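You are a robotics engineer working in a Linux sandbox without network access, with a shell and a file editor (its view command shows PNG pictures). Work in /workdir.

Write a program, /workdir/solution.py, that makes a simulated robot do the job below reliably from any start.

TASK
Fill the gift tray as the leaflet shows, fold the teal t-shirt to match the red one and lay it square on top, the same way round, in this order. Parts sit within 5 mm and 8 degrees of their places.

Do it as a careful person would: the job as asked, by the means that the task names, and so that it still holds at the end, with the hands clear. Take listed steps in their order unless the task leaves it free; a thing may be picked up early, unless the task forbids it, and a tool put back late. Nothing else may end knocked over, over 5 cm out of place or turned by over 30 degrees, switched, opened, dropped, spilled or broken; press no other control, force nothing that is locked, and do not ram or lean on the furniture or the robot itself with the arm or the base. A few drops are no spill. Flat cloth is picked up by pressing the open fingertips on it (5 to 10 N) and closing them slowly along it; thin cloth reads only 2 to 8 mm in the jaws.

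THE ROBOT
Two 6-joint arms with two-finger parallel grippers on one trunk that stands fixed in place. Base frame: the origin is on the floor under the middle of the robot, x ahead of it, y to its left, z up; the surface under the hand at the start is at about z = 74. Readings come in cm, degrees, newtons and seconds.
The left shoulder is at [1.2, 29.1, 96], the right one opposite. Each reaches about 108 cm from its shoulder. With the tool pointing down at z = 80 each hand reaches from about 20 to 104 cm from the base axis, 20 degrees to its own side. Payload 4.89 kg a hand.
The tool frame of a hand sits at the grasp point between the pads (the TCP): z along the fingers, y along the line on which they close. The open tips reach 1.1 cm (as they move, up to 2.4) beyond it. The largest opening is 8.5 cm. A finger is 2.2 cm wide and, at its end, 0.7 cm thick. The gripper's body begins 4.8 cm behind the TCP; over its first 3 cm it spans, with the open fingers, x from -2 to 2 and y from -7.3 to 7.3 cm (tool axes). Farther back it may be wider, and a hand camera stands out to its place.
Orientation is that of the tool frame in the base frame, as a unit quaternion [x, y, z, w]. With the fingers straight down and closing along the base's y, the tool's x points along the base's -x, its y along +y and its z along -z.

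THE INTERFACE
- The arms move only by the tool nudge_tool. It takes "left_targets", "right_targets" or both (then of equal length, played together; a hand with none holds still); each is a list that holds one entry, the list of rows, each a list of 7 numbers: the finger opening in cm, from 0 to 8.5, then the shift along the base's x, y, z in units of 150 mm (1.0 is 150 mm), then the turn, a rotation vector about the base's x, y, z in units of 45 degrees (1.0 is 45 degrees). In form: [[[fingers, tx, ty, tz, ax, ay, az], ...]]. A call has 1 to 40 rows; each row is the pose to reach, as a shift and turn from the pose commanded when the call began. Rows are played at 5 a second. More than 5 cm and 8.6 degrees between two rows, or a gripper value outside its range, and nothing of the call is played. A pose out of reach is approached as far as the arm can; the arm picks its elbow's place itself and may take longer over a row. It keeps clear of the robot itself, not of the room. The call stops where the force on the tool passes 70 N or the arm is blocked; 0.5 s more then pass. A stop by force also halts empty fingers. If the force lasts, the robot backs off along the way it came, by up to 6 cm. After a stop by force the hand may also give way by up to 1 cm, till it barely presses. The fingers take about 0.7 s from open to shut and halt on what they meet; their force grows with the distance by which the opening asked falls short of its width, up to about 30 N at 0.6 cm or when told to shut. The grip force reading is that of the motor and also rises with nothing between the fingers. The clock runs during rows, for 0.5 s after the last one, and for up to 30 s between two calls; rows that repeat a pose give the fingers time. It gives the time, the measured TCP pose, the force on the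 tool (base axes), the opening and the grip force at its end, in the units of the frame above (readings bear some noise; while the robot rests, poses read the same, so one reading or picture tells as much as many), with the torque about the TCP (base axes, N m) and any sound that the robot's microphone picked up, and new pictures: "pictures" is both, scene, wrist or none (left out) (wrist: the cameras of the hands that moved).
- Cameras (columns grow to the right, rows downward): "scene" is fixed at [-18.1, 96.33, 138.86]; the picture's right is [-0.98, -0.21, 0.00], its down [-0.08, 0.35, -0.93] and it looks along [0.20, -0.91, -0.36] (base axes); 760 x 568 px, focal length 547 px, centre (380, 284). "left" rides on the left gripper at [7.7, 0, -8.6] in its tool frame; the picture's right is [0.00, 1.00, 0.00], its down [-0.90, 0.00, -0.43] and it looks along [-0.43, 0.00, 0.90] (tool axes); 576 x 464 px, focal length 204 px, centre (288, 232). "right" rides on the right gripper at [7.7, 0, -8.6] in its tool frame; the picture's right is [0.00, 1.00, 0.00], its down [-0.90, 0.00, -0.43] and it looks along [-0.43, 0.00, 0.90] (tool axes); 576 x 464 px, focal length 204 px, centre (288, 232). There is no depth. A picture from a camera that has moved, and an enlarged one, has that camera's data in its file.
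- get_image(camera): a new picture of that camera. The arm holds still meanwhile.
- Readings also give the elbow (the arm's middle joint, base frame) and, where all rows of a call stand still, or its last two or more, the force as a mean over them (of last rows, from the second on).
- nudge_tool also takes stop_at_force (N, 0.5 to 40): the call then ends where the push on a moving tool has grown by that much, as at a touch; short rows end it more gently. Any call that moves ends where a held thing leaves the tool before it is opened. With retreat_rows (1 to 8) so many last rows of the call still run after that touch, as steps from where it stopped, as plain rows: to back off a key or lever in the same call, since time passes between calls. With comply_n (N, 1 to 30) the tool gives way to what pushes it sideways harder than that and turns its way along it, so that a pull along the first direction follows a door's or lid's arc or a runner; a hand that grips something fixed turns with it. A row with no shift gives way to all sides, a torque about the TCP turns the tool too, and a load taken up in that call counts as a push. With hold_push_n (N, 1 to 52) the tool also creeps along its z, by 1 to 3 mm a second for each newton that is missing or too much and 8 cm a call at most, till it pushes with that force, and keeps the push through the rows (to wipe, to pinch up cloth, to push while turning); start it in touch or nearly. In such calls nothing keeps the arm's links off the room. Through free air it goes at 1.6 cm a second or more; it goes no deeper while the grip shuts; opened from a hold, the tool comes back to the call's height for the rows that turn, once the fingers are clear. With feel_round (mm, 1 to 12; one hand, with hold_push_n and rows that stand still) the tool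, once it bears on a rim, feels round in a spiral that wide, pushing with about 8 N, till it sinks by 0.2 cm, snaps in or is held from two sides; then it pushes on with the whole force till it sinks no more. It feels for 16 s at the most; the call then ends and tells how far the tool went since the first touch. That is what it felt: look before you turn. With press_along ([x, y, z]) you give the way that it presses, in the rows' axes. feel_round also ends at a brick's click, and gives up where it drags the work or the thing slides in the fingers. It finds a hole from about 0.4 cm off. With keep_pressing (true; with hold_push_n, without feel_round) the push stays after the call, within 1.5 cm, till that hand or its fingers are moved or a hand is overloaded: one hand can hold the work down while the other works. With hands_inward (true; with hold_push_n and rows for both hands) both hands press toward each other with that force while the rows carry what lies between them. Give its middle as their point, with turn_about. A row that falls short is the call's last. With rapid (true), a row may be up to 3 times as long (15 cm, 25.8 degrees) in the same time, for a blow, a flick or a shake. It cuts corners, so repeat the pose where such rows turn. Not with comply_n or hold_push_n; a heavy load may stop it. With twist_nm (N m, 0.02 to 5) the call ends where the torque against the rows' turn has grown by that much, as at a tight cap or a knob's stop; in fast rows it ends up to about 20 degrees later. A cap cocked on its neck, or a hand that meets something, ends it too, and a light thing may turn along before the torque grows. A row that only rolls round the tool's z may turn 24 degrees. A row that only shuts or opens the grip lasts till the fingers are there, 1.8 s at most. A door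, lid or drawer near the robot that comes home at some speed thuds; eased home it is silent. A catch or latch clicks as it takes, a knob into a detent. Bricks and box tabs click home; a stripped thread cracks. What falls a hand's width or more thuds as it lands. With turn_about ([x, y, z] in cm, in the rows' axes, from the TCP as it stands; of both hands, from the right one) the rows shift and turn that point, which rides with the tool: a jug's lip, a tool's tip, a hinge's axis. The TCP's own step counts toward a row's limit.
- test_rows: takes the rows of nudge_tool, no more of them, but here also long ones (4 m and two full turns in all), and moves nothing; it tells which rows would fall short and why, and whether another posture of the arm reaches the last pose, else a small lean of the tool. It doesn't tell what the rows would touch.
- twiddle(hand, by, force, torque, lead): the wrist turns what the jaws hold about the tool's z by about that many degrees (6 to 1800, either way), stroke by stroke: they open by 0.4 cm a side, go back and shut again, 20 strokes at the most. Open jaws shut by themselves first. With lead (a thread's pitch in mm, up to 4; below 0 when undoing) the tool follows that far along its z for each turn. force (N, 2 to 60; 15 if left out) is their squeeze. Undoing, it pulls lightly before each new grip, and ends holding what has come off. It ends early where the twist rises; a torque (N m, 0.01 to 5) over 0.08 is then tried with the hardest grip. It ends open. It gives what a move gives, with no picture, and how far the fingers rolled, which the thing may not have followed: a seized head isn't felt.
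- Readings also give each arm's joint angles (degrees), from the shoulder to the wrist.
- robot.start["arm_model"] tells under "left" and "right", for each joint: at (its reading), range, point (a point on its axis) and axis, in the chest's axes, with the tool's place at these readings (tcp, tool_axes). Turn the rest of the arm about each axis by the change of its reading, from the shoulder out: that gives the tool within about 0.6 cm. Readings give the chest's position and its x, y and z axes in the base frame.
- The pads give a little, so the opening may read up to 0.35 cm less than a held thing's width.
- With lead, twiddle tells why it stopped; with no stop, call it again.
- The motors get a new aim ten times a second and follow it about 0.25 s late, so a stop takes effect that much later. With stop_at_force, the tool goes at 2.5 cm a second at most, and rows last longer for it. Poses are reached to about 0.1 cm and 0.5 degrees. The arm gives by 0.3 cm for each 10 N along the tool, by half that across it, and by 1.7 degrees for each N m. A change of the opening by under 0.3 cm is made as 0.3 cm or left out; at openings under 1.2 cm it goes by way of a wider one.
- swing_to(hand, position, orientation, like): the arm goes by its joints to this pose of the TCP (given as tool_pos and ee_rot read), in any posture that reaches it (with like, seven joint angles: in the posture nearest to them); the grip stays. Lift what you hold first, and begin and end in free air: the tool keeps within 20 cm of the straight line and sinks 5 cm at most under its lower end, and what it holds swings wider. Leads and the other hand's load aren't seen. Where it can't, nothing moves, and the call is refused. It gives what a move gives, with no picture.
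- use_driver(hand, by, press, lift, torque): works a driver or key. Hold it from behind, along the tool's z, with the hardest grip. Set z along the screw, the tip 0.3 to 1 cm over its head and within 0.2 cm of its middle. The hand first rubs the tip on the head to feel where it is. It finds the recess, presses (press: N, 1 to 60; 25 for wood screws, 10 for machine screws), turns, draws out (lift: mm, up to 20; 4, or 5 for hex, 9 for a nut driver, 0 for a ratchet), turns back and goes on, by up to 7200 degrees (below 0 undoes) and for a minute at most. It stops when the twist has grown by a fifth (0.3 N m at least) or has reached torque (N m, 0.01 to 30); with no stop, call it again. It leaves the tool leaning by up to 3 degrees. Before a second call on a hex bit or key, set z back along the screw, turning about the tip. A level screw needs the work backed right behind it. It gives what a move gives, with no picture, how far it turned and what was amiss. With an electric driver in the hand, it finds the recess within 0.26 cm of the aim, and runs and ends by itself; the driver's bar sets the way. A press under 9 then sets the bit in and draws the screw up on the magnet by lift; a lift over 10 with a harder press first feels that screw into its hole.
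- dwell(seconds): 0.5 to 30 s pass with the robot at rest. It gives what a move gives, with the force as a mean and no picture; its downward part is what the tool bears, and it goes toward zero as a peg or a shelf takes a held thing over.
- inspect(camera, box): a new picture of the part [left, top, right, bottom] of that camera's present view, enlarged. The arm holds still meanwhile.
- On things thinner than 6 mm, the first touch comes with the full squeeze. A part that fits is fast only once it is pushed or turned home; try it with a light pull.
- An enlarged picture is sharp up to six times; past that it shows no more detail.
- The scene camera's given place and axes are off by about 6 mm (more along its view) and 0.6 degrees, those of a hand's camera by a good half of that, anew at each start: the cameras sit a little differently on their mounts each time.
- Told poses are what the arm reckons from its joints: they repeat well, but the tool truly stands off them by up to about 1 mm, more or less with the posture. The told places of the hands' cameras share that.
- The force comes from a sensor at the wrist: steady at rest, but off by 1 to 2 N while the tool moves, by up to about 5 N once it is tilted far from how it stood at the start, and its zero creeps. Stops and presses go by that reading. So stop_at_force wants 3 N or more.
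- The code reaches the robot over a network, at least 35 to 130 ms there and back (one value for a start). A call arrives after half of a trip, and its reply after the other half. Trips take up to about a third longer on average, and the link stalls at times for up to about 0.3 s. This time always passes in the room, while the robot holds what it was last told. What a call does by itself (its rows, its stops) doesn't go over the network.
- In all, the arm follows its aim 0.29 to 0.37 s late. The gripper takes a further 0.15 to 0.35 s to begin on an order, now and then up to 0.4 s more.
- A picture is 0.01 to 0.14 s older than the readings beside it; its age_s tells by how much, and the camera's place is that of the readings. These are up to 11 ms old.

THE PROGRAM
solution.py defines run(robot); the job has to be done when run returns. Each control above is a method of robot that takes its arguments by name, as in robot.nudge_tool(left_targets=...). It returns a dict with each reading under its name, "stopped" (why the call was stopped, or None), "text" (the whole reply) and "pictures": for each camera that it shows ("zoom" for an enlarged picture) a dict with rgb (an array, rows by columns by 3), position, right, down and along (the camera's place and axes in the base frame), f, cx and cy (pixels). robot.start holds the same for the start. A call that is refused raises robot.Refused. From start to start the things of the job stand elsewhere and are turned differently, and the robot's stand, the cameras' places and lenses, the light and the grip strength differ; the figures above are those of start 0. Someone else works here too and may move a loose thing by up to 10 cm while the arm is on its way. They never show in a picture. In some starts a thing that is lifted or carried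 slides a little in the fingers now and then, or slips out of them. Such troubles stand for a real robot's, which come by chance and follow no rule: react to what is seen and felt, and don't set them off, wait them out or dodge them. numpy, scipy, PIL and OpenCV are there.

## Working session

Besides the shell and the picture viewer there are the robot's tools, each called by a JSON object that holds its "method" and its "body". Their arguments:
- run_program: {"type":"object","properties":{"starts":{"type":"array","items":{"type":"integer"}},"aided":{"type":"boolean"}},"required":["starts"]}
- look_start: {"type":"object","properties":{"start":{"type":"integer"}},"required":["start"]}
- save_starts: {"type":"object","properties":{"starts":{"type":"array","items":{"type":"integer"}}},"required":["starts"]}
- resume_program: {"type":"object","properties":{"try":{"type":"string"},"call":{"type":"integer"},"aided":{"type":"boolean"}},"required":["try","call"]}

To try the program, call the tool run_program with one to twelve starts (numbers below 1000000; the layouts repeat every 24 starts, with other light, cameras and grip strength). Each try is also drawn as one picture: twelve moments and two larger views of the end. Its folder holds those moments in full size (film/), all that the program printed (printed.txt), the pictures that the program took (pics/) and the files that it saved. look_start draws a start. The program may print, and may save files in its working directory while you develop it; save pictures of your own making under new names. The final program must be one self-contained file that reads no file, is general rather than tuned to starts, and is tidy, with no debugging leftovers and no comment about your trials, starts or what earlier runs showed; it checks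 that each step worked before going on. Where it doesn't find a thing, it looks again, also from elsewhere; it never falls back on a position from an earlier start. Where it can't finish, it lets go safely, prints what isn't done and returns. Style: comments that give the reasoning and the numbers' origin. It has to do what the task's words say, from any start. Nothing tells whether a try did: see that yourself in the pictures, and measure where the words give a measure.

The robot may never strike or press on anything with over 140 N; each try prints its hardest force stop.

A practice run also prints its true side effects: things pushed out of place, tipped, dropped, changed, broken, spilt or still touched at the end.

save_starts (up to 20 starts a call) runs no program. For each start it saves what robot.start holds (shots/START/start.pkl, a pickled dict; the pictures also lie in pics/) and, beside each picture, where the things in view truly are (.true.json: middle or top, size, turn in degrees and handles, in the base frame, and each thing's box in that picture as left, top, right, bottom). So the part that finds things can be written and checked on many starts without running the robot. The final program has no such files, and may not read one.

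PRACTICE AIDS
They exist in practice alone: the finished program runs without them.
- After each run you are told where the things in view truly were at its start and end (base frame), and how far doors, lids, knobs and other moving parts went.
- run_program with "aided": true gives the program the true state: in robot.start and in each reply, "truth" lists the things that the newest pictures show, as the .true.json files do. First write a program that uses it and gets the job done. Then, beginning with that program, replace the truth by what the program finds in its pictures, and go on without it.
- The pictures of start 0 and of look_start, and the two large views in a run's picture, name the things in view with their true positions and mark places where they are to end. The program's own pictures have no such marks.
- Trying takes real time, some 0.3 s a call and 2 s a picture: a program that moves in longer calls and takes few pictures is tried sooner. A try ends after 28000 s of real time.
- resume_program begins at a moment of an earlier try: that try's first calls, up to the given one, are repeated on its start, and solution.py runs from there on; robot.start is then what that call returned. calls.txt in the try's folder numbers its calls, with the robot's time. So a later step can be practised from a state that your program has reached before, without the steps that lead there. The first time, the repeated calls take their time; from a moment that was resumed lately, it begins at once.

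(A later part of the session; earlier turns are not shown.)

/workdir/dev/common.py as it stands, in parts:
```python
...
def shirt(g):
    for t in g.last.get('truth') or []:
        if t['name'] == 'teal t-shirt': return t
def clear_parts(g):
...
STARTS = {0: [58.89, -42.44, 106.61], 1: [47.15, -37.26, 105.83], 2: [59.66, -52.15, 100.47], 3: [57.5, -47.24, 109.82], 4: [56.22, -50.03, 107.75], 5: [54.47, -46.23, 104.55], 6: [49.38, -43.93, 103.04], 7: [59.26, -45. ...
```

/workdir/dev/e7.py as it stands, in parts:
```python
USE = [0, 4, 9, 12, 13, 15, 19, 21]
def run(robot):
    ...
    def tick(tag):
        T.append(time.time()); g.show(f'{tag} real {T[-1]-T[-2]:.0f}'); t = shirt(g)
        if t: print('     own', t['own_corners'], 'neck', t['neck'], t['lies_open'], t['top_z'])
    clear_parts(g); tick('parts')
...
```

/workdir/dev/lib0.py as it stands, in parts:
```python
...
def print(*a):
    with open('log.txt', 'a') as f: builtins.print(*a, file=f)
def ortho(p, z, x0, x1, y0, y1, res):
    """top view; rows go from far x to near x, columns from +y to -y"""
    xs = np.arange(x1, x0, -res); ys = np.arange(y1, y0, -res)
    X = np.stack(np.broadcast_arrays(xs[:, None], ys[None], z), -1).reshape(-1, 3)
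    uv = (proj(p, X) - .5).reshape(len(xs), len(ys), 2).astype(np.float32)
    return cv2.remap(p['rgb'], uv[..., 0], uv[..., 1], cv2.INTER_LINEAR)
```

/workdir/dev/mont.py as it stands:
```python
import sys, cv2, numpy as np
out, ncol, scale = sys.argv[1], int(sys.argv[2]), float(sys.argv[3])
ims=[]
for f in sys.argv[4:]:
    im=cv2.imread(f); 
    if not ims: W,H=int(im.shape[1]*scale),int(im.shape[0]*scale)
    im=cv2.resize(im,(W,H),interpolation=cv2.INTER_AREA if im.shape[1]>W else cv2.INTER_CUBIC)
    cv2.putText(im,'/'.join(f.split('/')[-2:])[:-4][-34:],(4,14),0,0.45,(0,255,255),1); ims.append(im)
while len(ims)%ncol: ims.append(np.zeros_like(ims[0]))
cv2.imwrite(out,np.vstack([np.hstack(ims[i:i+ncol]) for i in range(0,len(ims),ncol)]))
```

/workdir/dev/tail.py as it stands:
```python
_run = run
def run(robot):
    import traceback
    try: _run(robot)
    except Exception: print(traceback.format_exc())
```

```bash
cd /workdir
grep -v "stopped" runs/011_start0/log.txt | cut -c1-200 | sed 's/F\[[^]]*\]//g'; cd runs; python3 ../dev/mont.py ../tmp/m.png 4 0.7 $(for s in 0 4 9 12 13 15 19 21; do ls 011_start$s/*endz_left.png; done)
```

```text
parts real 162 t 84.1 | l [69.99, 35.06, 105.04]  o8.5 g0.0 | r [71.94, -17.98, 104.01]  o8.46 g0.0
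     own [[87.3, -17.2, 74.1], [85.7, -11.6, 74.2], [85.6, -15.7, 76.3], [94.0, -15.4, 74.1]] neck [91.3, -9.7, 74.3] 0.21 81.8
down real 18 t 88.1 | l [69.98, 35.04, 105.06]  o8.5 g0.1 | r [81.68, -18.12, 76.38]  o5.11 g2.7
     own [[87.3, -17.2, 74.1], [85.7, -11.5, 74.2], [85.5, -15.8, 75.8], [94.0, -15.4, 74.1]] neck [91.3, -9.7, 74.3] 0.21 81.8
shut real 58 t 91.6 | l [69.97, 35.04, 105.06]  o8.5 g0.0 | r [81.75, -18.08, 76.76]  o0.39 g29.1
     own [[87.1, -17.5, 74.2], [85.7, -11.5, 74.2], [85.4, -15.9, 75.5], [94.0, -15.4, 74.1]] neck [91.3, -9.6, 74.3] 0.2 82.1
hang real 60 t 95.4 | l [70.03, 45.02, 107.96]  o8.5 g0.0 | r [79.78, 7.79, 136.09]  o0.39 g29.6
     own [[80.7, 11.4, 131.0], [79.6, 14.2, 126.1], [84.7, 17.4, 101.9], [78.9, 13.9, 102.6]] neck [86.4, 9.3, 100.5] 0.09 138.6
shake real 42 t 97.7 | l [70.02, 44.99, 107.93]  o8.5 g0.1 | r [79.99, 7.94, 137.0]  o0.39 g30.6
     own [[80.7, 11.1, 131.9], [78.9, 14.1, 127.0], [85.2, 13.2, 101.9], [79.5, 10.5, 102.8]] neck [87.5, 6.4, 101.5] 0.1 139.6
strip real 77 t 102.0 | l [80.07, 19.99, 104.0]  o8.5 g0.0 | r [80.03, -29.91, 97.98]  o0.39 g29.7
     own [[81.8, -27.9, 89.5], [81.9, -25.1, 84.3], [85.3, -15.8, 75.2], [77.6, -18.3, 75.3]] neck [85.9, -22.1, 74.2] 0.17 99.1
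tip [ 84.73051052 -16.33923673] -108.94049554252746
down real 91 t 106.9 | l [83.14, -17.51, 76.5]  o4.45 g0.1 | r [80.04, -29.89, 97.98]  o0.39 g29.8
     own [[81.9, -27.9, 89.5], [81.9, -24.8, 84.4], [85.9, -15.5, 74.5], [77.7, -18.3, 75.3]] neck [86.1, -22.1, 74.2] 0.17 99.1
shut real 66 t 110.3 | l [83.07, -17.44, 76.66]  o0.35 g20.2 | r [80.03, -29.88, 97.99]  o0.39 g29.7
     own [[81.8, -27.8, 89.6], [81.9, -24.7, 84.4], [85.8, -15.6, 74.7], [77.8, -18.3, 75.3]] neck [86.0, -22.1, 74.2] 0.16 99.1
release real 63 t 113.0 | l [83.07, -17.44, 76.66]  o0.35 g19.9 | r [80.0, -29.97, 98.02]  o5.97 g0.1
     own [[82.6, -28.0, 77.6], [84.4, -23.3, 76.6], [85.8, -15.6, 74.7], [77.8, -18.3, 75.3]] neck [86.0, -22.1, 74.2] 0.19 83.9
hang real 75 t 116.6 | l [79.83, -7.92, 136.69]  o0.31 g19.3 | r [70.01, -45.0, 107.93]  o8.5 g0.1
     own [[88.4, -8.8, 107.5], [85.2, -3.2, 108.6], [81.6, -8.2, 133.4], [75.1, -9.2, 106.3]] neck [84.1, -2.3, 123.0] 0.13 138.7
strip real 60 t 120.0 | l [80.05, 29.96, 97.94]  o0.31 g19.4 | r [80.03, -19.99, 104.04]  o8.5 g0.1
     own [[86.5, 22.4, 74.2], [81.4, 26.5, 74.2], [79.0, 31.0, 94.5], [76.7, 15.1, 74.1]] neck [83.8, 32.8, 77.4] 0.2 97.8
tip [79.18644059 14.09764233] 93.06613465939317
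down real 101 t 125.4 | l [80.04, 29.93, 97.97]  o0.31 g19.1 | r [78.5, 15.69, 76.4]  o4.64 g0.7
     own [[86.5, 22.4, 74.2], [81.4, 26.5, 74.2], [79.0, 31.0, 94.5], [78.2, 14.4, 74.1]] neck [83.8, 32.9, 77.3] 0.19 97.8
shut real 72 t 128.5 | l [80.03, 29.93, 97.98]  o0.31 g18.8 | r [78.59, 15.66, 76.9]  o0.47 g29.7
     own [[86.5, 22.4, 74.2], [81.4, 26.6, 74.2], [79.0, 31.0, 94.5], [79.1, 14.3, 74.0]] neck [83.9, 32.9, 77.3] 0.19 97.8
raised real 82 t 131.7 | l [92.02, 12.73, 117.91]  o0.31 g18.8 | r [91.93, -12.87, 117.44]  o0.43 g29.9
     own [[96.3, -18.7, 91.1], [96.1, 9.5, 86.6], [91.7, 13.5, 114.3], [92.6, -12.8, 114.2]] neck [93.3, -0.6, 101.7] 0.17 118.4
taut real 79 t 135.5 | l [92.09, 19.79, 118.02]  o0.31 g19.7 | r [91.95, -19.72, 117.71]  o0.43 g29.7
     own [[96.3, -17.9, 90.6], [95.3, 10.9, 89.8], [91.8, 20.6, 114.4], [92.6, -19.6, 114.5]] neck [94.4, -0.9, 107.8] 0.13 118.7
laid real 107 t 140.4 | l [66.07, 19.19, 77.86]  o0.31 g19.0 | r [66.03, -19.22, 77.9]  o0.43 g29.9
     own [[93.7, -20.6, 74.8], [96.5, 9.5, 74.8], [64.4, 20.0, 74.5], [65.3, -19.1, 74.7]] neck [75.5, -1.7, 74.2] 0.64 77.8
free real 31 t 143.9 | l [80.01, 18.05, 108.06]  o8.5 g0.0 | r [80.03, -18.03, 108.12]  o8.46 g0.1
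     own [[93.3, -20.6, 74.9], [96.6, 9.5, 74.8], [64.5, 19.2, 74.1], [65.3, -18.2, 74.6]] neck [75.7, -1.4, 74.2] 0.65 78.3
end real 5 t 143.9 | l [80.01, 18.05, 108.06]  o8.5 g0.0 | r [80.03, -18.03, 108.12]  o8.46 g0.1
     own [[93.3, -20.6, 74.9], [96.6, 9.5, 74.8], [64.5, 19.2, 74.1], [65.3, -18.2, 74.6]] neck [75.7, -1.4, 74.2] 0.65 78.3
```

View /workdir/tmp/m.png

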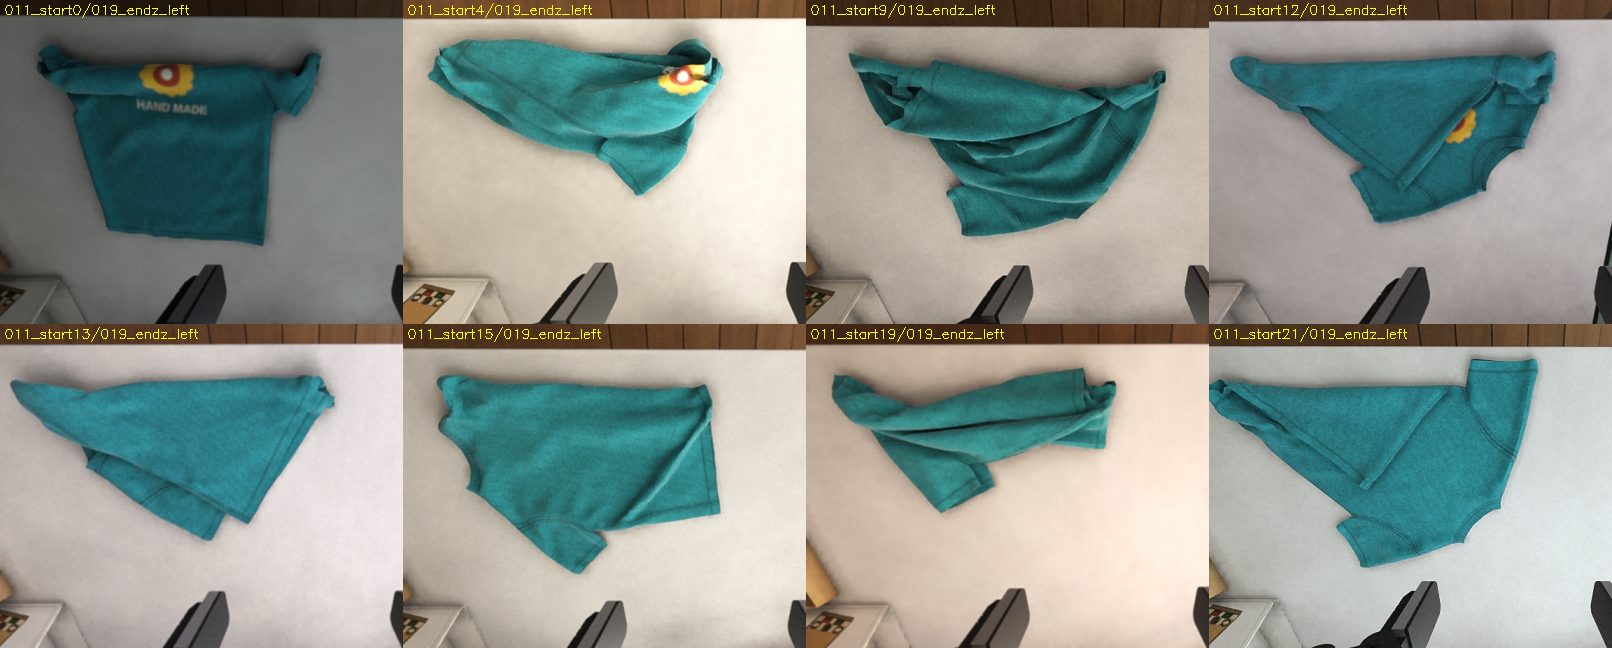

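```bash
cd /workdir/runs; python3 ../dev/mont.py ../tmp/m.png 6 0.5 $(for s in 0 9 12 13 21; do ls 011_start$s/*shut_right.png | head -1; ls 011_start$s/*hang_left.png 011_start$s/*tipz_left.png; ls 011_start$s/*hang_right.png 011_start$s/*tipz_right.png; ls 011_start$s/*taut_scene.png; done); for s in 4 9 12 13 15 19 21; do echo == $s; egrep -A1 "^(hang|shake|taut)" 011_start$s/log.txt | grep -v '^--' | python3 -c "
import sys,re,numpy as np
L=sys.stdin.read().split('\n')
for a,b in zip(L[::2],L[1::2]):
    P=[eval(x) for x in re.findall(r'[lr] (\[[^]]*\])',a)]; o=re.findall(r' o([\d.]+)',a)
    own=np.array(eval(re.search(r'own (\[\[.*\]\])',b).group(1))+[eval(re.search(r'neck (\[.*\])',b).group(1))])
    print(a.split()[0],o,'drop A,B,S,S2,N:',(max(P[0][2],P[1][2])-own[:,2]).round(0), 'span %.1f'%np.linalg.norm(np.subtract(*P)) if a[0]=='t' else '')
"; done
```

```text
== 4
hang ['8.53', '0.21'] drop A,B,S,S2,N: [11. 14. 40. 39. 41.] 
hang ['0.63', '8.53'] drop A,B,S,S2,N: [28. 32. 22. 17.  3.] 
taut ['0.67', '0.63'] drop A,B,S,S2,N: [ 5.  3. 18. 16.  6.] span 39.9
== 9
hang ['8.51', '0.33'] drop A,B,S,S2,N: [ 7. 10. 36. 35. 36.] 
shake ['8.51', '0.26'] drop A,B,S,S2,N: [ 8. 11. 36. 36. 36.] 
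hang ['0.4', '8.51'] drop A,B,S,S2,N: [46. 31.  2. 44. 21.] 
shake ['0.4', '8.51'] drop A,B,S,S2,N: [46. 31.  2. 44. 21.] 
taut ['0.4', '0.36'] drop A,B,S,S2,N: [ 5.  8.  3. 30. 22.] span 49.8
== 12
hang ['8.51', '0.36'] drop A,B,S,S2,N: [31. 20.  1. 33. 19.] 
shake ['8.51', '0.36'] drop A,B,S,S2,N: [31. 20.  1. 33. 19.] 
hang ['0.52', '8.51'] drop A,B,S,S2,N: [29. 44. 41.  0. 18.] 
shake ['0.52', '8.51'] drop A,B,S,S2,N: [30. 45. 41.  0. 18.] 
taut ['0.52', '0.23'] drop A,B,S,S2,N: [17.  2. 28.  2. 17.] span 46.3
== 13
hang ['8.53', '0.24'] drop A,B,S,S2,N: [37. 24.  0. 35. 16.] 
hang ['0.36', '8.48'] drop A,B,S,S2,N: [ 2. 20. 41. 31. 39.] 
taut ['0.36', '0.64'] drop A,B,S,S2,N: [ 3. 18.  5. 22.  7.] span 42.1
== 15
hang ['8.53', '0.4'] drop A,B,S,S2,N: [27. 23. 19. 24. 13.] 
hang ['0.25', '8.53'] drop A,B,S,S2,N: [ 8. 12. 38. 38. 39.] 
taut ['0.25', '0.43'] drop A,B,S,S2,N: [10. 15. 28. 16.  7.] span 38.3
== 19
hang ['8.52', '0.36'] drop A,B,S,S2,N: [41. 35. 10. 31.  7.] 
shake ['8.52', '0.36'] drop A,B,S,S2,N: [41. 35. 10. 31.  7.] 
hang ['0.32', '8.52'] drop A,B,S,S2,N: [ 2. -1. 30. 30. 38.] 
shake ['0.28', '8.52'] drop A,B,S,S2,N: [ 2. -1. 30. 31. 38.] 
taut ['0.28', '0.36'] drop A,B,S,S2,N: [ 4.  0. 16. 16.  3.] span 39.0
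== 21
hang ['8.53', '0.36'] drop A,B,S,S2,N: [ 5. 10. 35. 34. 36.] 
shake ['8.53', '0.36'] drop A,B,S,S2,N: [ 5. 10. 36. 34. 36.] 
hang ['0.11', '8.5'] drop A,B,S,S2,N: [42. 38.  3. 42. 27.] 
shake ['0.11', '8.5'] drop A,B,S,S2,N: [53. 38.  3. 45. 27.] 
taut ['0.11', '0.43'] drop A,B,S,S2,N: [ 2. 15.  4. 32. 23.] span 52.1
```

View /workdir/tmp/m.png

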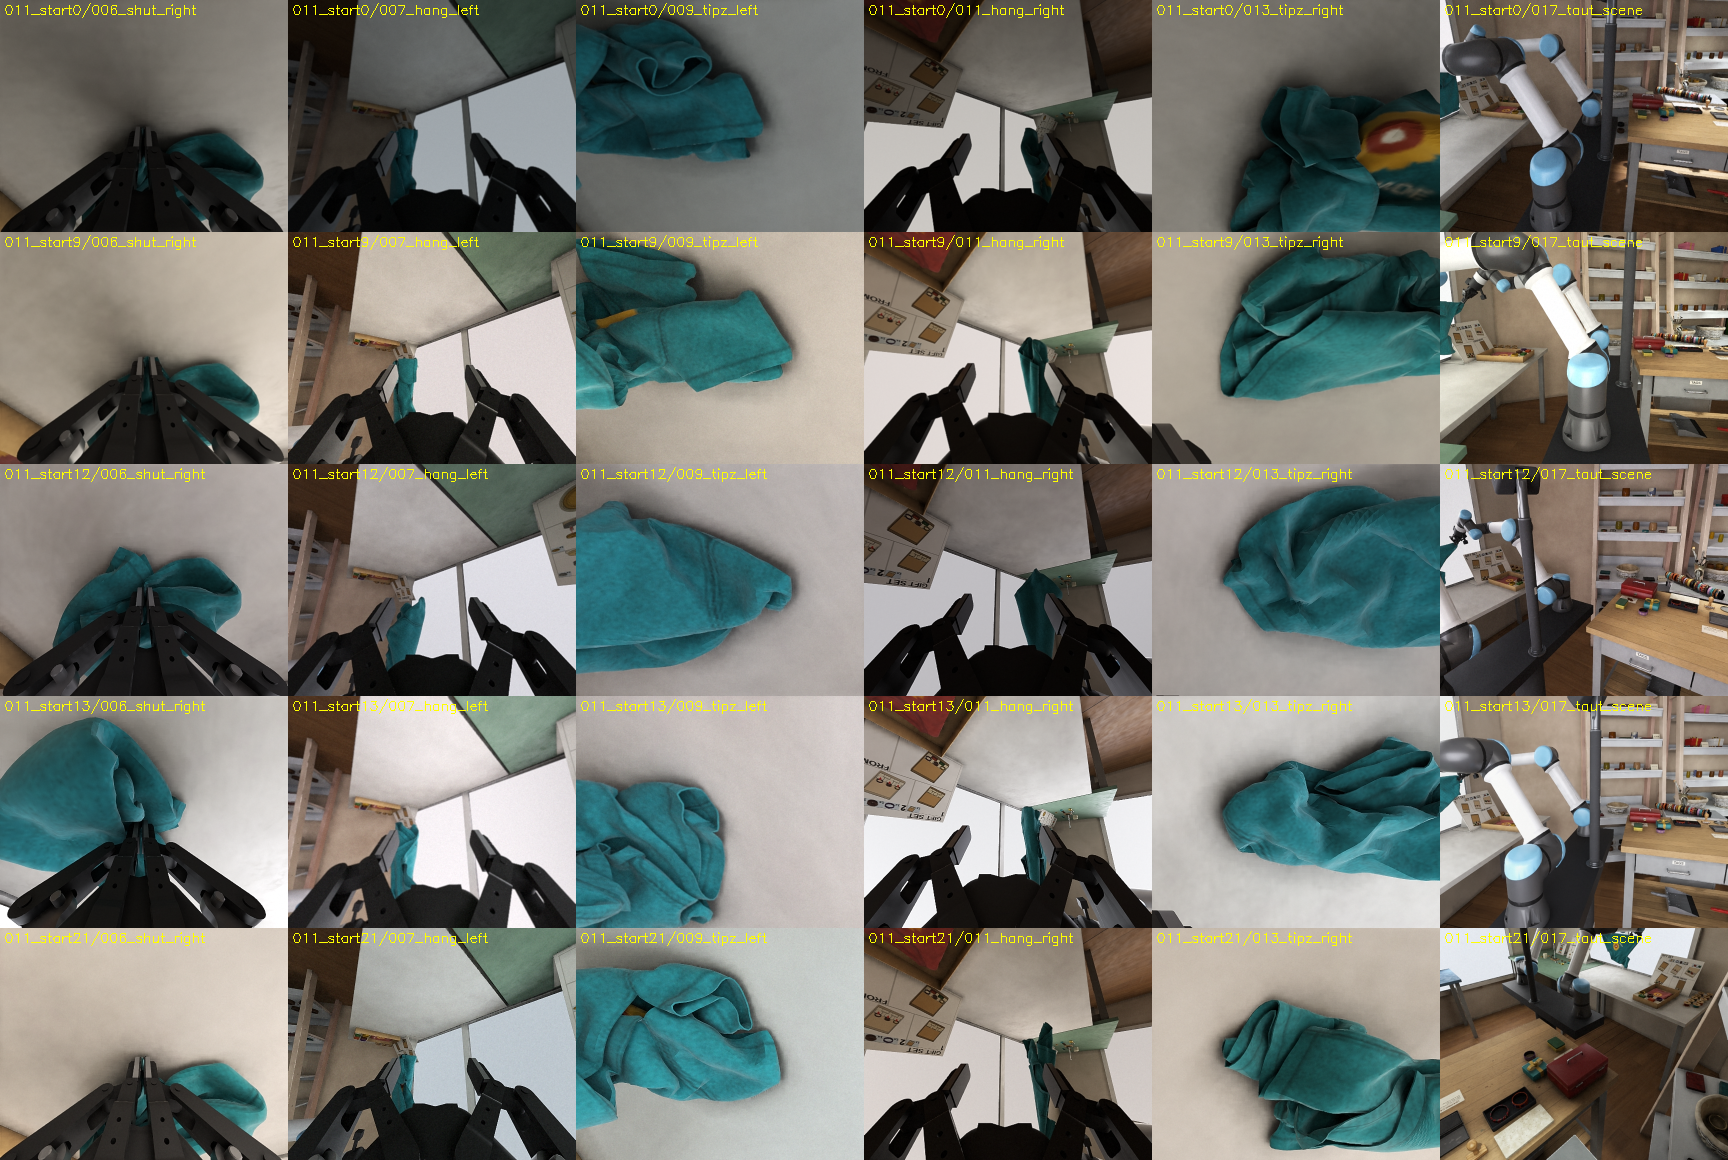

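```bash
cd /workdir
cat > tmp/x.py <<'E'
import sys; sys.path.insert(0,'dev')
from lib0 import *; import glob
from builtins import print
r=[]
for s,h in [(21,'right'),(15,'left'),(12,'left'),(0,'left')]:
    p=pickle.load(open(glob.glob(f'runs/011_start{s}/*endz_{h}.pkl')[0],'rb')); o=ortho(p,74.2,60,102,-32,28,1/14)
    o=(np.clip(o/np.percentile(o,95),0,1)**.6*250).astype(np.uint8)[:588,:840].copy()
    for t in p['truth']:
        if t['name']=='teal t-shirt':
            for k,c in zip('ABSTN',t['own_corners']+[t['neck']]):
                u=(int((28-c[1])*14),int((102-c[0])*14)); cv2.circle(o,u,3,(255,0,0),-1); cv2.putText(o,k,u,0,.6,(255,0,0),2)
    r.append(o[:,:,::-1])
cv2.imwrite('tmp/m.png',np.vstack([np.hstack(r[:2]),np.hstack(r[2:])]))
E
python3 tmp/x.py
```

```text
(no output)
```

View /workdir/tmp/m.png

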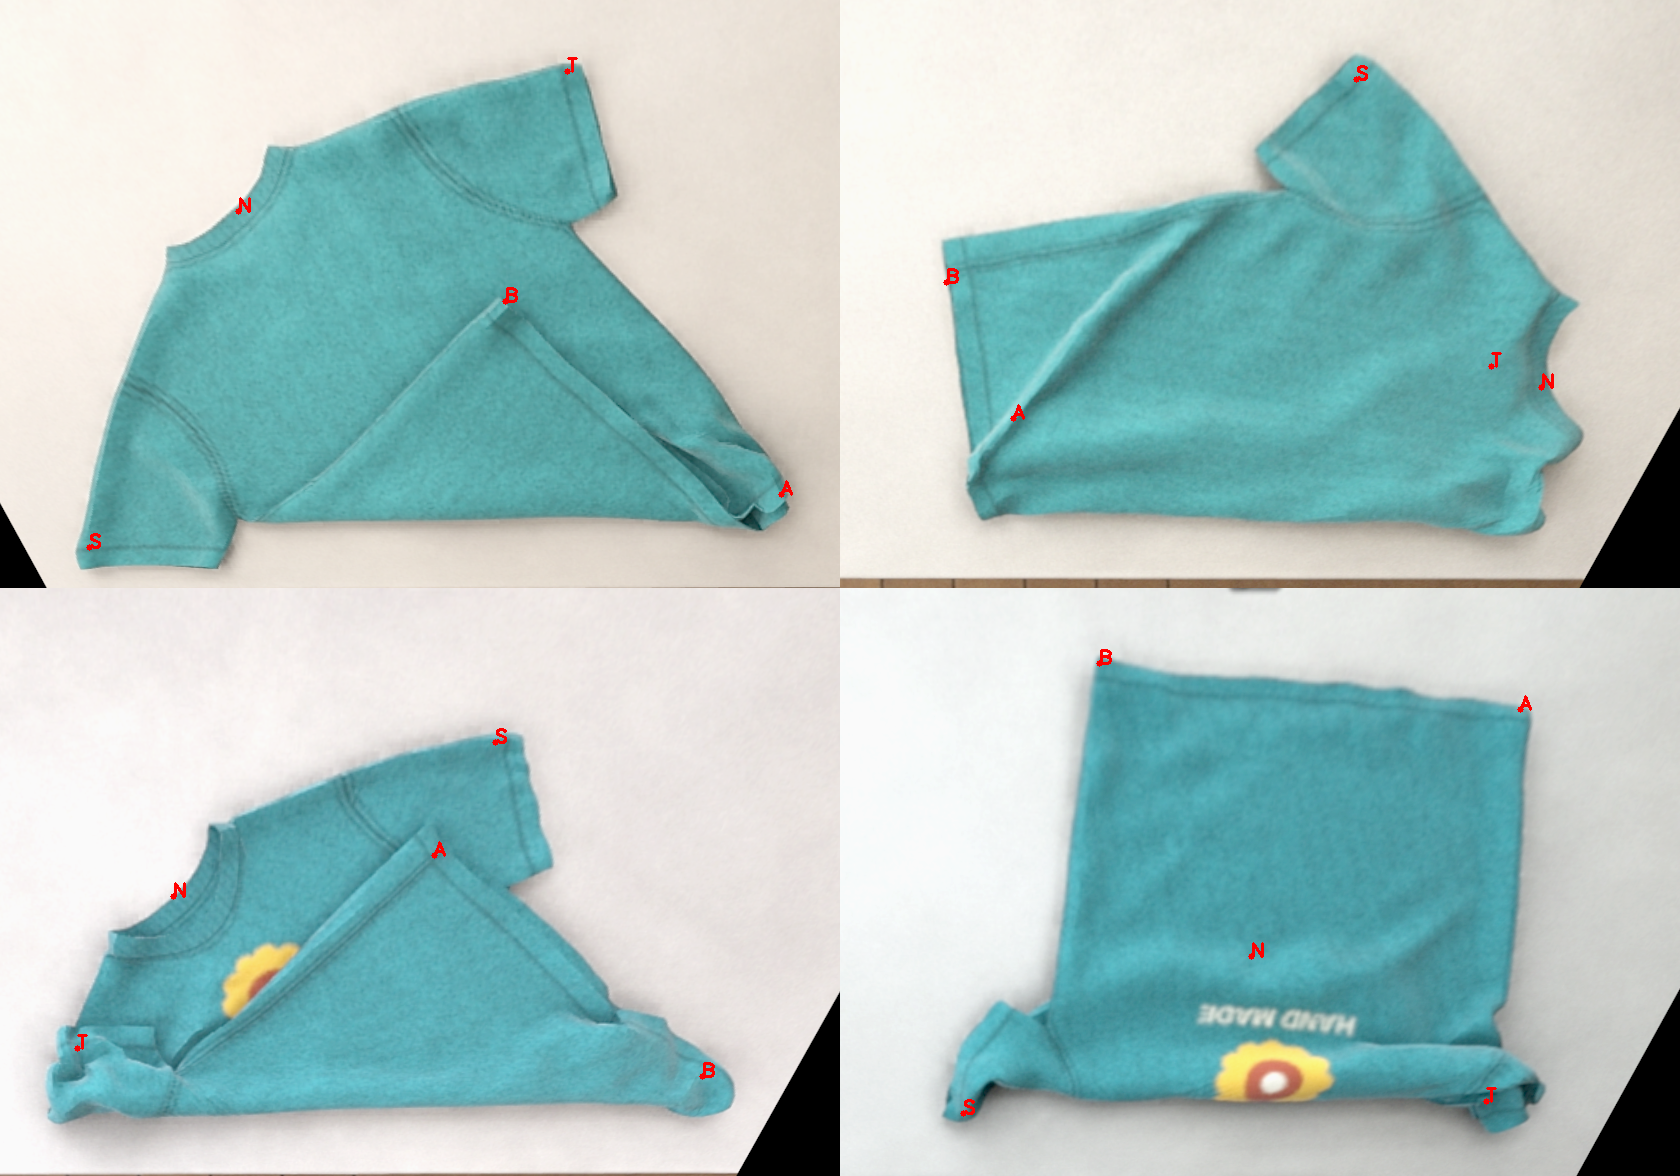

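```bash
cd /workdir; ls; ls dev runs tmp; cat dev/lib0.py dev/common.py
```

```text
dev
pics
runs
shots
solution.py
start0
tmp
dev:
common.py
e1.py
e2.py
e3.py
e4.py
e5.py
e6.py
e7.py
kin.py
lib0.py
mock.py
mont.py
tail.py

runs:
003_start10
004_start0
005_start3
005_start4
005_start6
006_start0
007_start0
008_start0
009_start1
009_start11
009_start13
009_start16
009_start2
009_start5
009_start7
009_start9
010_start11
010_start13
010_start16
010_start2
010_start7
011_start0
011_start12
011_start13
011_start15
011_start19
011_start21
011_start4
011_start9

tmp:
crumple.py
m.png
sheet.py
sheet_left0.png
sheet_left1.png
sheet_right0.png
sheet_right1.png
sheet_scene0.png
sheet_scene1.png
x.py
import numpy as np, cv2, pickle, time
from scipy.spatial.transform import Rotation as Rot

DOWN = Rot.from_quat([0, 1, 0, 0])
def tool_rot(yaw=0., pitch=0., roll=0.):
    """fingers down; pitch>0 swings the fingers towards the hand's forward (+x at yaw 0)"""
    return Rot.from_euler('z', yaw, degrees=True) * Rot.from_euler('y', -pitch, degrees=True) * Rot.from_euler('x', roll, degrees=True) * DOWN

class Rig:
    def __init__(s, robot):
        s.r = robot; s.last = robot.start; s.n = 0
        s.grip = {h: float(np.clip(robot.start[h + '_opening'], 0, 8.5)) for h in ('left', 'right')}
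        s.log = []
    def pos(s, h): return np.array(s.last[h + '_tool_pos'], float)
    def rot(s, h): return Rot.from_quat(s.last[h + '_ee_rot'])
    def force(s, h): return np.array(s.last[h + '_ft_force'], float)
    def opening(s, h): return s.last[h + '_opening']
    def call(s, name, **kw):
        o = getattr(s.r, name)(**kw)
        if 'left_tool_pos' in o: s.last = o
        return o
    def play(s, paths, **kw):
        """paths: {hand: [(pos, rot, grip), ...]} absolute"""
        n = max(len(p) for p in paths.values())
        o = None
        for a in range(0, n, 40):
            args = {}
            for h, p in paths.items():
                p = list(p) + [p[-1]] * (n - len(p))
                p0, r0 = s.pos(h), s.rot(h)
                args[h + '_targets'] = [[[float(g)] + ((np.array(q) - p0) / 15).tolist() + (np.degrees((r * r0.inv()).as_rotvec()) / 45).tolist() for q, r, g in p[a:a + 40]]]
                s.grip[h] = p[min(n, a + 40) - 1][2]
            o = s.call('nudge_tool', **args, **kw)
            if o['stopped']:
                print('  stopped:', o['stopped']); break
        return o
    def move(s, goals, step=4.0, turn=7.5, hold=0, **kw):
        """goals: {hand: (pos|None, rot|None, grip|None)} or {hand: [several]}"""
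        goals = {h: (g if isinstance(g, list) else [g]) for h, g in goals.items()}
        cur = {h: (s.pos(h), s.rot(h), s.grip[h]) for h in goals}
        paths = {h: [] for h in goals}
        for k in range(max(len(g) for g in goals.values())):
            tg = {}
            for h, g in goals.items():
                p, r, o = g[min(k, len(g) - 1)]
                tg[h] = (cur[h][0] if p is None else np.array(p, float), cur[h][1] if r is None else r, cur[h][2] if o is None else o)
            n = max(int(np.ceil(max(np.linalg.norm(tg[h][0] - cur[h][0]) / step, np.degrees((tg[h][1] * cur[h][1].inv()).magnitude()) / turn, 1))) for h in goals)
            for h in goals:
                rv = (tg[h][1] * cur[h][1].inv()).as_rotvec()
                for i in range(1, n + 1):
                    f = i / n
                    paths[h].append((cur[h][0] + f * (tg[h][0] - cur[h][0]), Rot.from_rotvec(rv * f) * cur[h][1], tg[h][2]))
            cur = tg
        for h in goals: paths[h] += [paths[h][-1]] * hold
        return s.play(paths, **kw)
    def snap(s, cam, tag='', box=None):
        o = s.call('get_image', camera=cam) if box is None else s.call('inspect', camera=cam, box=[int(b) for b in np.clip(box, 0, [576, 464, 576, 464])])
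        p = o['pictures'][cam if box is None else 'zoom']
        s.n += 1
        name = f'{s.n:03d}_{tag}_{cam}'
        pickle.dump(dict(p, truth=o.get('truth'), reading={k: v for k, v in s.last.items() if k not in ('pictures', 'text')}), open(name + '.pkl', 'wb'))
        cv2.imwrite(name + '.png', p['rgb'][:, :, ::-1])
        return p
    def show(s, tag=''):
        l = s.last
        print(tag, 't', l['t'], *[f"| {h[0]} {l[h+'_tool_pos']} F{l[h+'_ft_force']} o{l[h+'_opening']} g{l[h+'_grip_force']}" for h in ('left', 'right')])
def proj(p, X):
    d = np.atleast_2d(X) - p['position']
    z = d @ p['along']
    return np.stack([p['cx'] + p['f'] * (d @ p['right']) / z, p['cy'] + p['f'] * (d @ p['down']) / z], -1)
def zoom_at(g, cam, p, X, w, tag):
    u = proj(p, X)[0]; d = (np.array(X) - p['position']) @ p['along']; r = w / d * p['f']
    return g.snap(cam, tag, [u[0] - r, u[1] - r * .8, u[0] + r, u[1] + r * .8])
import builtins
def print(*a):
    with open('log.txt', 'a') as f: builtins.print(*a, file=f)
def ortho(p, z, x0, x1, y0, y1, res):
    """top view; rows go from far x to near x, columns from +y to -y"""
    xs = np.arange(x1, x0, -res); ys = np.arange(y1, y0, -res)
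    X = np.stack(np.broadcast_arrays(xs[:, None], ys[None], z), -1).reshape(-1, 3)
    uv = (proj(p, X) - .5).reshape(len(xs), len(ys), 2).astype(np.float32)
    return cv2.remap(p['rgb'], uv[..., 0], uv[..., 1], cv2.INTER_LINEAR)
TIP = lambda o: np.interp(o, [0, 2, 4, 6, 8.5], [2.45, 2.48, 2.31, 1.93, 1.16])
def wrap(a): return (a + 180) % 360 - 180
BASE = {'left': np.array([6, 42.]), 'right': np.array([6, -42.])}
SIDE = {'left': 1, 'right': -1}
OTHER = {'left': 'right', 'right': 'left'}
def unit(a): return np.array([np.cos(np.radians(a)), np.sin(np.radians(a))])
def ang(v): return np.degrees(np.arctan2(v[1], v[0]))
def lean(h, p, yaw, tilt):
    """tool with this yaw, leaning outward from its base by tilt"""
    u = unit(ang(np.array(p[:2]) - BASE[h]))
    return Rot.from_rotvec(np.radians(tilt) * np.array([u[1], -u[0], 0])) * tool_rot(yaw)
def hmove(g, h, p, yaw, op, **kw):
    y0 = getattr(g, 'yaw', 0); p0 = g.pos(h)
    o = g.move({h: [((p0 + p) / 2, tool_rot((y0 + yaw) / 2), op), (p, tool_rot(yaw), op)]}, turn=8.4, step=4.8, **kw); g.yaw = yaw
    return o
def shirt(g):
    for t in g.last.get('truth') or []:
        if t['name'] == 'teal t-shirt': return t
def clear_parts(g):
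    names = ('gift bracelet', 'coiled leather strap', 'coin purse')
    g.move({'right': ([70, -35, 108], tool_rot(0, 0), None), 'left': ([70, 35, 105], None, None)})
    g.snap('right', 'over')
    c = np.array([88.5 if g.last['truth'][-1]['centre'][0] > 0 else 0, 0])
    tr = [t for t in g.last['truth'] if t['name'] == 'card gift tray']
    if not tr:
        g.move({'right': ([76, -52, 102], tool_rot(0, 0), None)}); g.snap('right', 'over')
        tr = [t for t in g.last['truth'] if t['name'] == 'card gift tray']
    c = np.array(tr[0]['centre'])
    spots = [(-11.1, 8.65), (-11.1, -8.65), (-11.1, 0), (-16.55, 4.63), (-16.55, -4.63)]
    free = {'gift bracelet': spots[:2], 'coiled leather strap': spots[2:3], 'coin purse': spots[3:]}
    hmove(g, 'right', np.array([72, -18, 104]), 0, 8.5); g.snap('right', 'over')
    for k in range(9):
        left = [t for t in g.last['truth'] if t['name'] in names and t['centre'][2] < 77]
        if not left:
            hmove(g, 'right', np.array([72, -18, 104]), 0, 8.5); g.snap('right', 'over')
            left = [t for t in g.last['truth'] if t['name'] in names and t['centre'][2] < 77]
            if not left: break
        t = left[0]; q = np.array(t['centre']); w = 3.8 if 'purse' in t['name'] else 5.2
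        turn = wrap(-90 - t['yaw'] + 90) % 180 - 90 if 'purse' in t['name'] else 0
        if 'purse' in t['name']:
            yaw = (t['yaw'] + 90) % 180 - 90; turn = (90 if yaw > 0 else -90) - yaw
        else:
            others = np.array([u['centre'][:2] for u in left[1:]] + [[x, c[1] + 10] for x in range(66, 100, 2)])
            yaw = max(np.arange(-90, 90, 10), key=lambda y: min(6, min(np.linalg.norm(others - q[:2] - s * 4 * unit(y + 90), axis=1).min() for s in (1, -1))) - .001 * abs(y))
        zg = 74.8 + TIP(w); dx, dy = free[t['name']][0]
        hmove(g, 'right', np.array([q[0], q[1], 85]), yaw, w + 1.6)
        q2 = min([np.array(u['centre']) for u in g.last['truth'] if u['name'] == t['name']], key=lambda u: np.linalg.norm(u - q))
        if np.linalg.norm(q2 - q) > .3: continue
        g.move({'right': [([q[0], q[1], zg + 1], None, None), ([q[0], q[1], zg], None, None)]}, step=3)
        g.move({'right': (None, None, w - .8)})
        g.move({'right': ([q[0], q[1], zg + 8], None, None)})
        if g.opening('right') > w - .6: hmove(g, 'right', np.array([c[0] + dx, c[1] + dy, zg + 8]), yaw + turn, w - .8)
        if g.opening('right') > w - .6:
            g.move({'right': [([c[0] + dx, c[1] + dy, zg + 4.5], None, None), ([c[0] + dx, c[1] + dy, zg + 3.7], None, None)]}, step=2)
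            g.move({'right': (None, None, w + .8)}); free[t['name']].pop(0)
        g.move({'right': (g.pos('right') * [1, 1, 0] + [0, 0, 88], None, None)})
    return c
def teal(rgb):
    f = cv2.GaussianBlur(rgb, (3, 3), 0).astype(np.float32) + 1
    r, gg, b = f[..., 0], f[..., 1], f[..., 2]
    m = ((gg > 1.45 * r + 3) & (b > 1.2 * r) & (b > .72 * gg) & (b < 1.35 * gg)).astype(np.uint8)
    m = cv2.morphologyEx(m, cv2.MORPH_OPEN, np.ones((2, 2), np.uint8))
    n, lab, st, _ = cv2.connectedComponentsWithStats(m)
    return (lab == 1 + np.argmax(st[1:, 4])).astype(np.uint8) if n > 1 else m
def ground(p, uv, z):
    uv = np.atleast_2d(uv) + .5
    d = p['along'] + (uv[:, :1] - p['cx']) / p['f'] * p['right'] + (uv[:, 1:] - p['cy']) / p['f'] * p['down']
    return p['position'] + d * ((z - p['position'][2]) / np.minimum(d[:, 2], -.05))[:, None]
def variant(robot, starts):
    for k, s in enumerate(starts):
        if np.allclose(robot.start['right_tool_pos'], STARTS[s], atol=.1): return k
STARTS = {0: [58.89, -42.44, 106.61], 1: [47.15, -37.26, 105.83], 2: [59.66, -52.15, 100.47], 3: [57.5, -47.24, 109.82], 4: [56.22, -50.03, 107.75], 5: [54.47, -46.23, 104.55], 6: [49.38, -43.93, 103.04], 7: [59.26, -45.65, 103.06], 8: [58.7, -42.62, 108.52], 9: [53.63, -57.1, 100.76], 10: [58.68, -48.72, 100.66], 11: [45.23, -46.13, 109.24], 12: [50.08, -44.01, 109.22], 13: [59.8, -54.22, 103.63], 14: [47.73, -42.14, 101.52], 15: [58.96, -51.78, 104.72], 16: [61.4, -50.77, 110.5], 17: [48.32, -49.14, 109.32], 18: [62.56, -41.0, 103.08], 19: [50.07, -36.24, 105.38], 20: [50.21, -49.66, 111.02], 21: [54.02, -42.47, 109.17], 22: [46.79, -41.72, 107.64], 23: [46.95, -50.3, 101.76]}
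```

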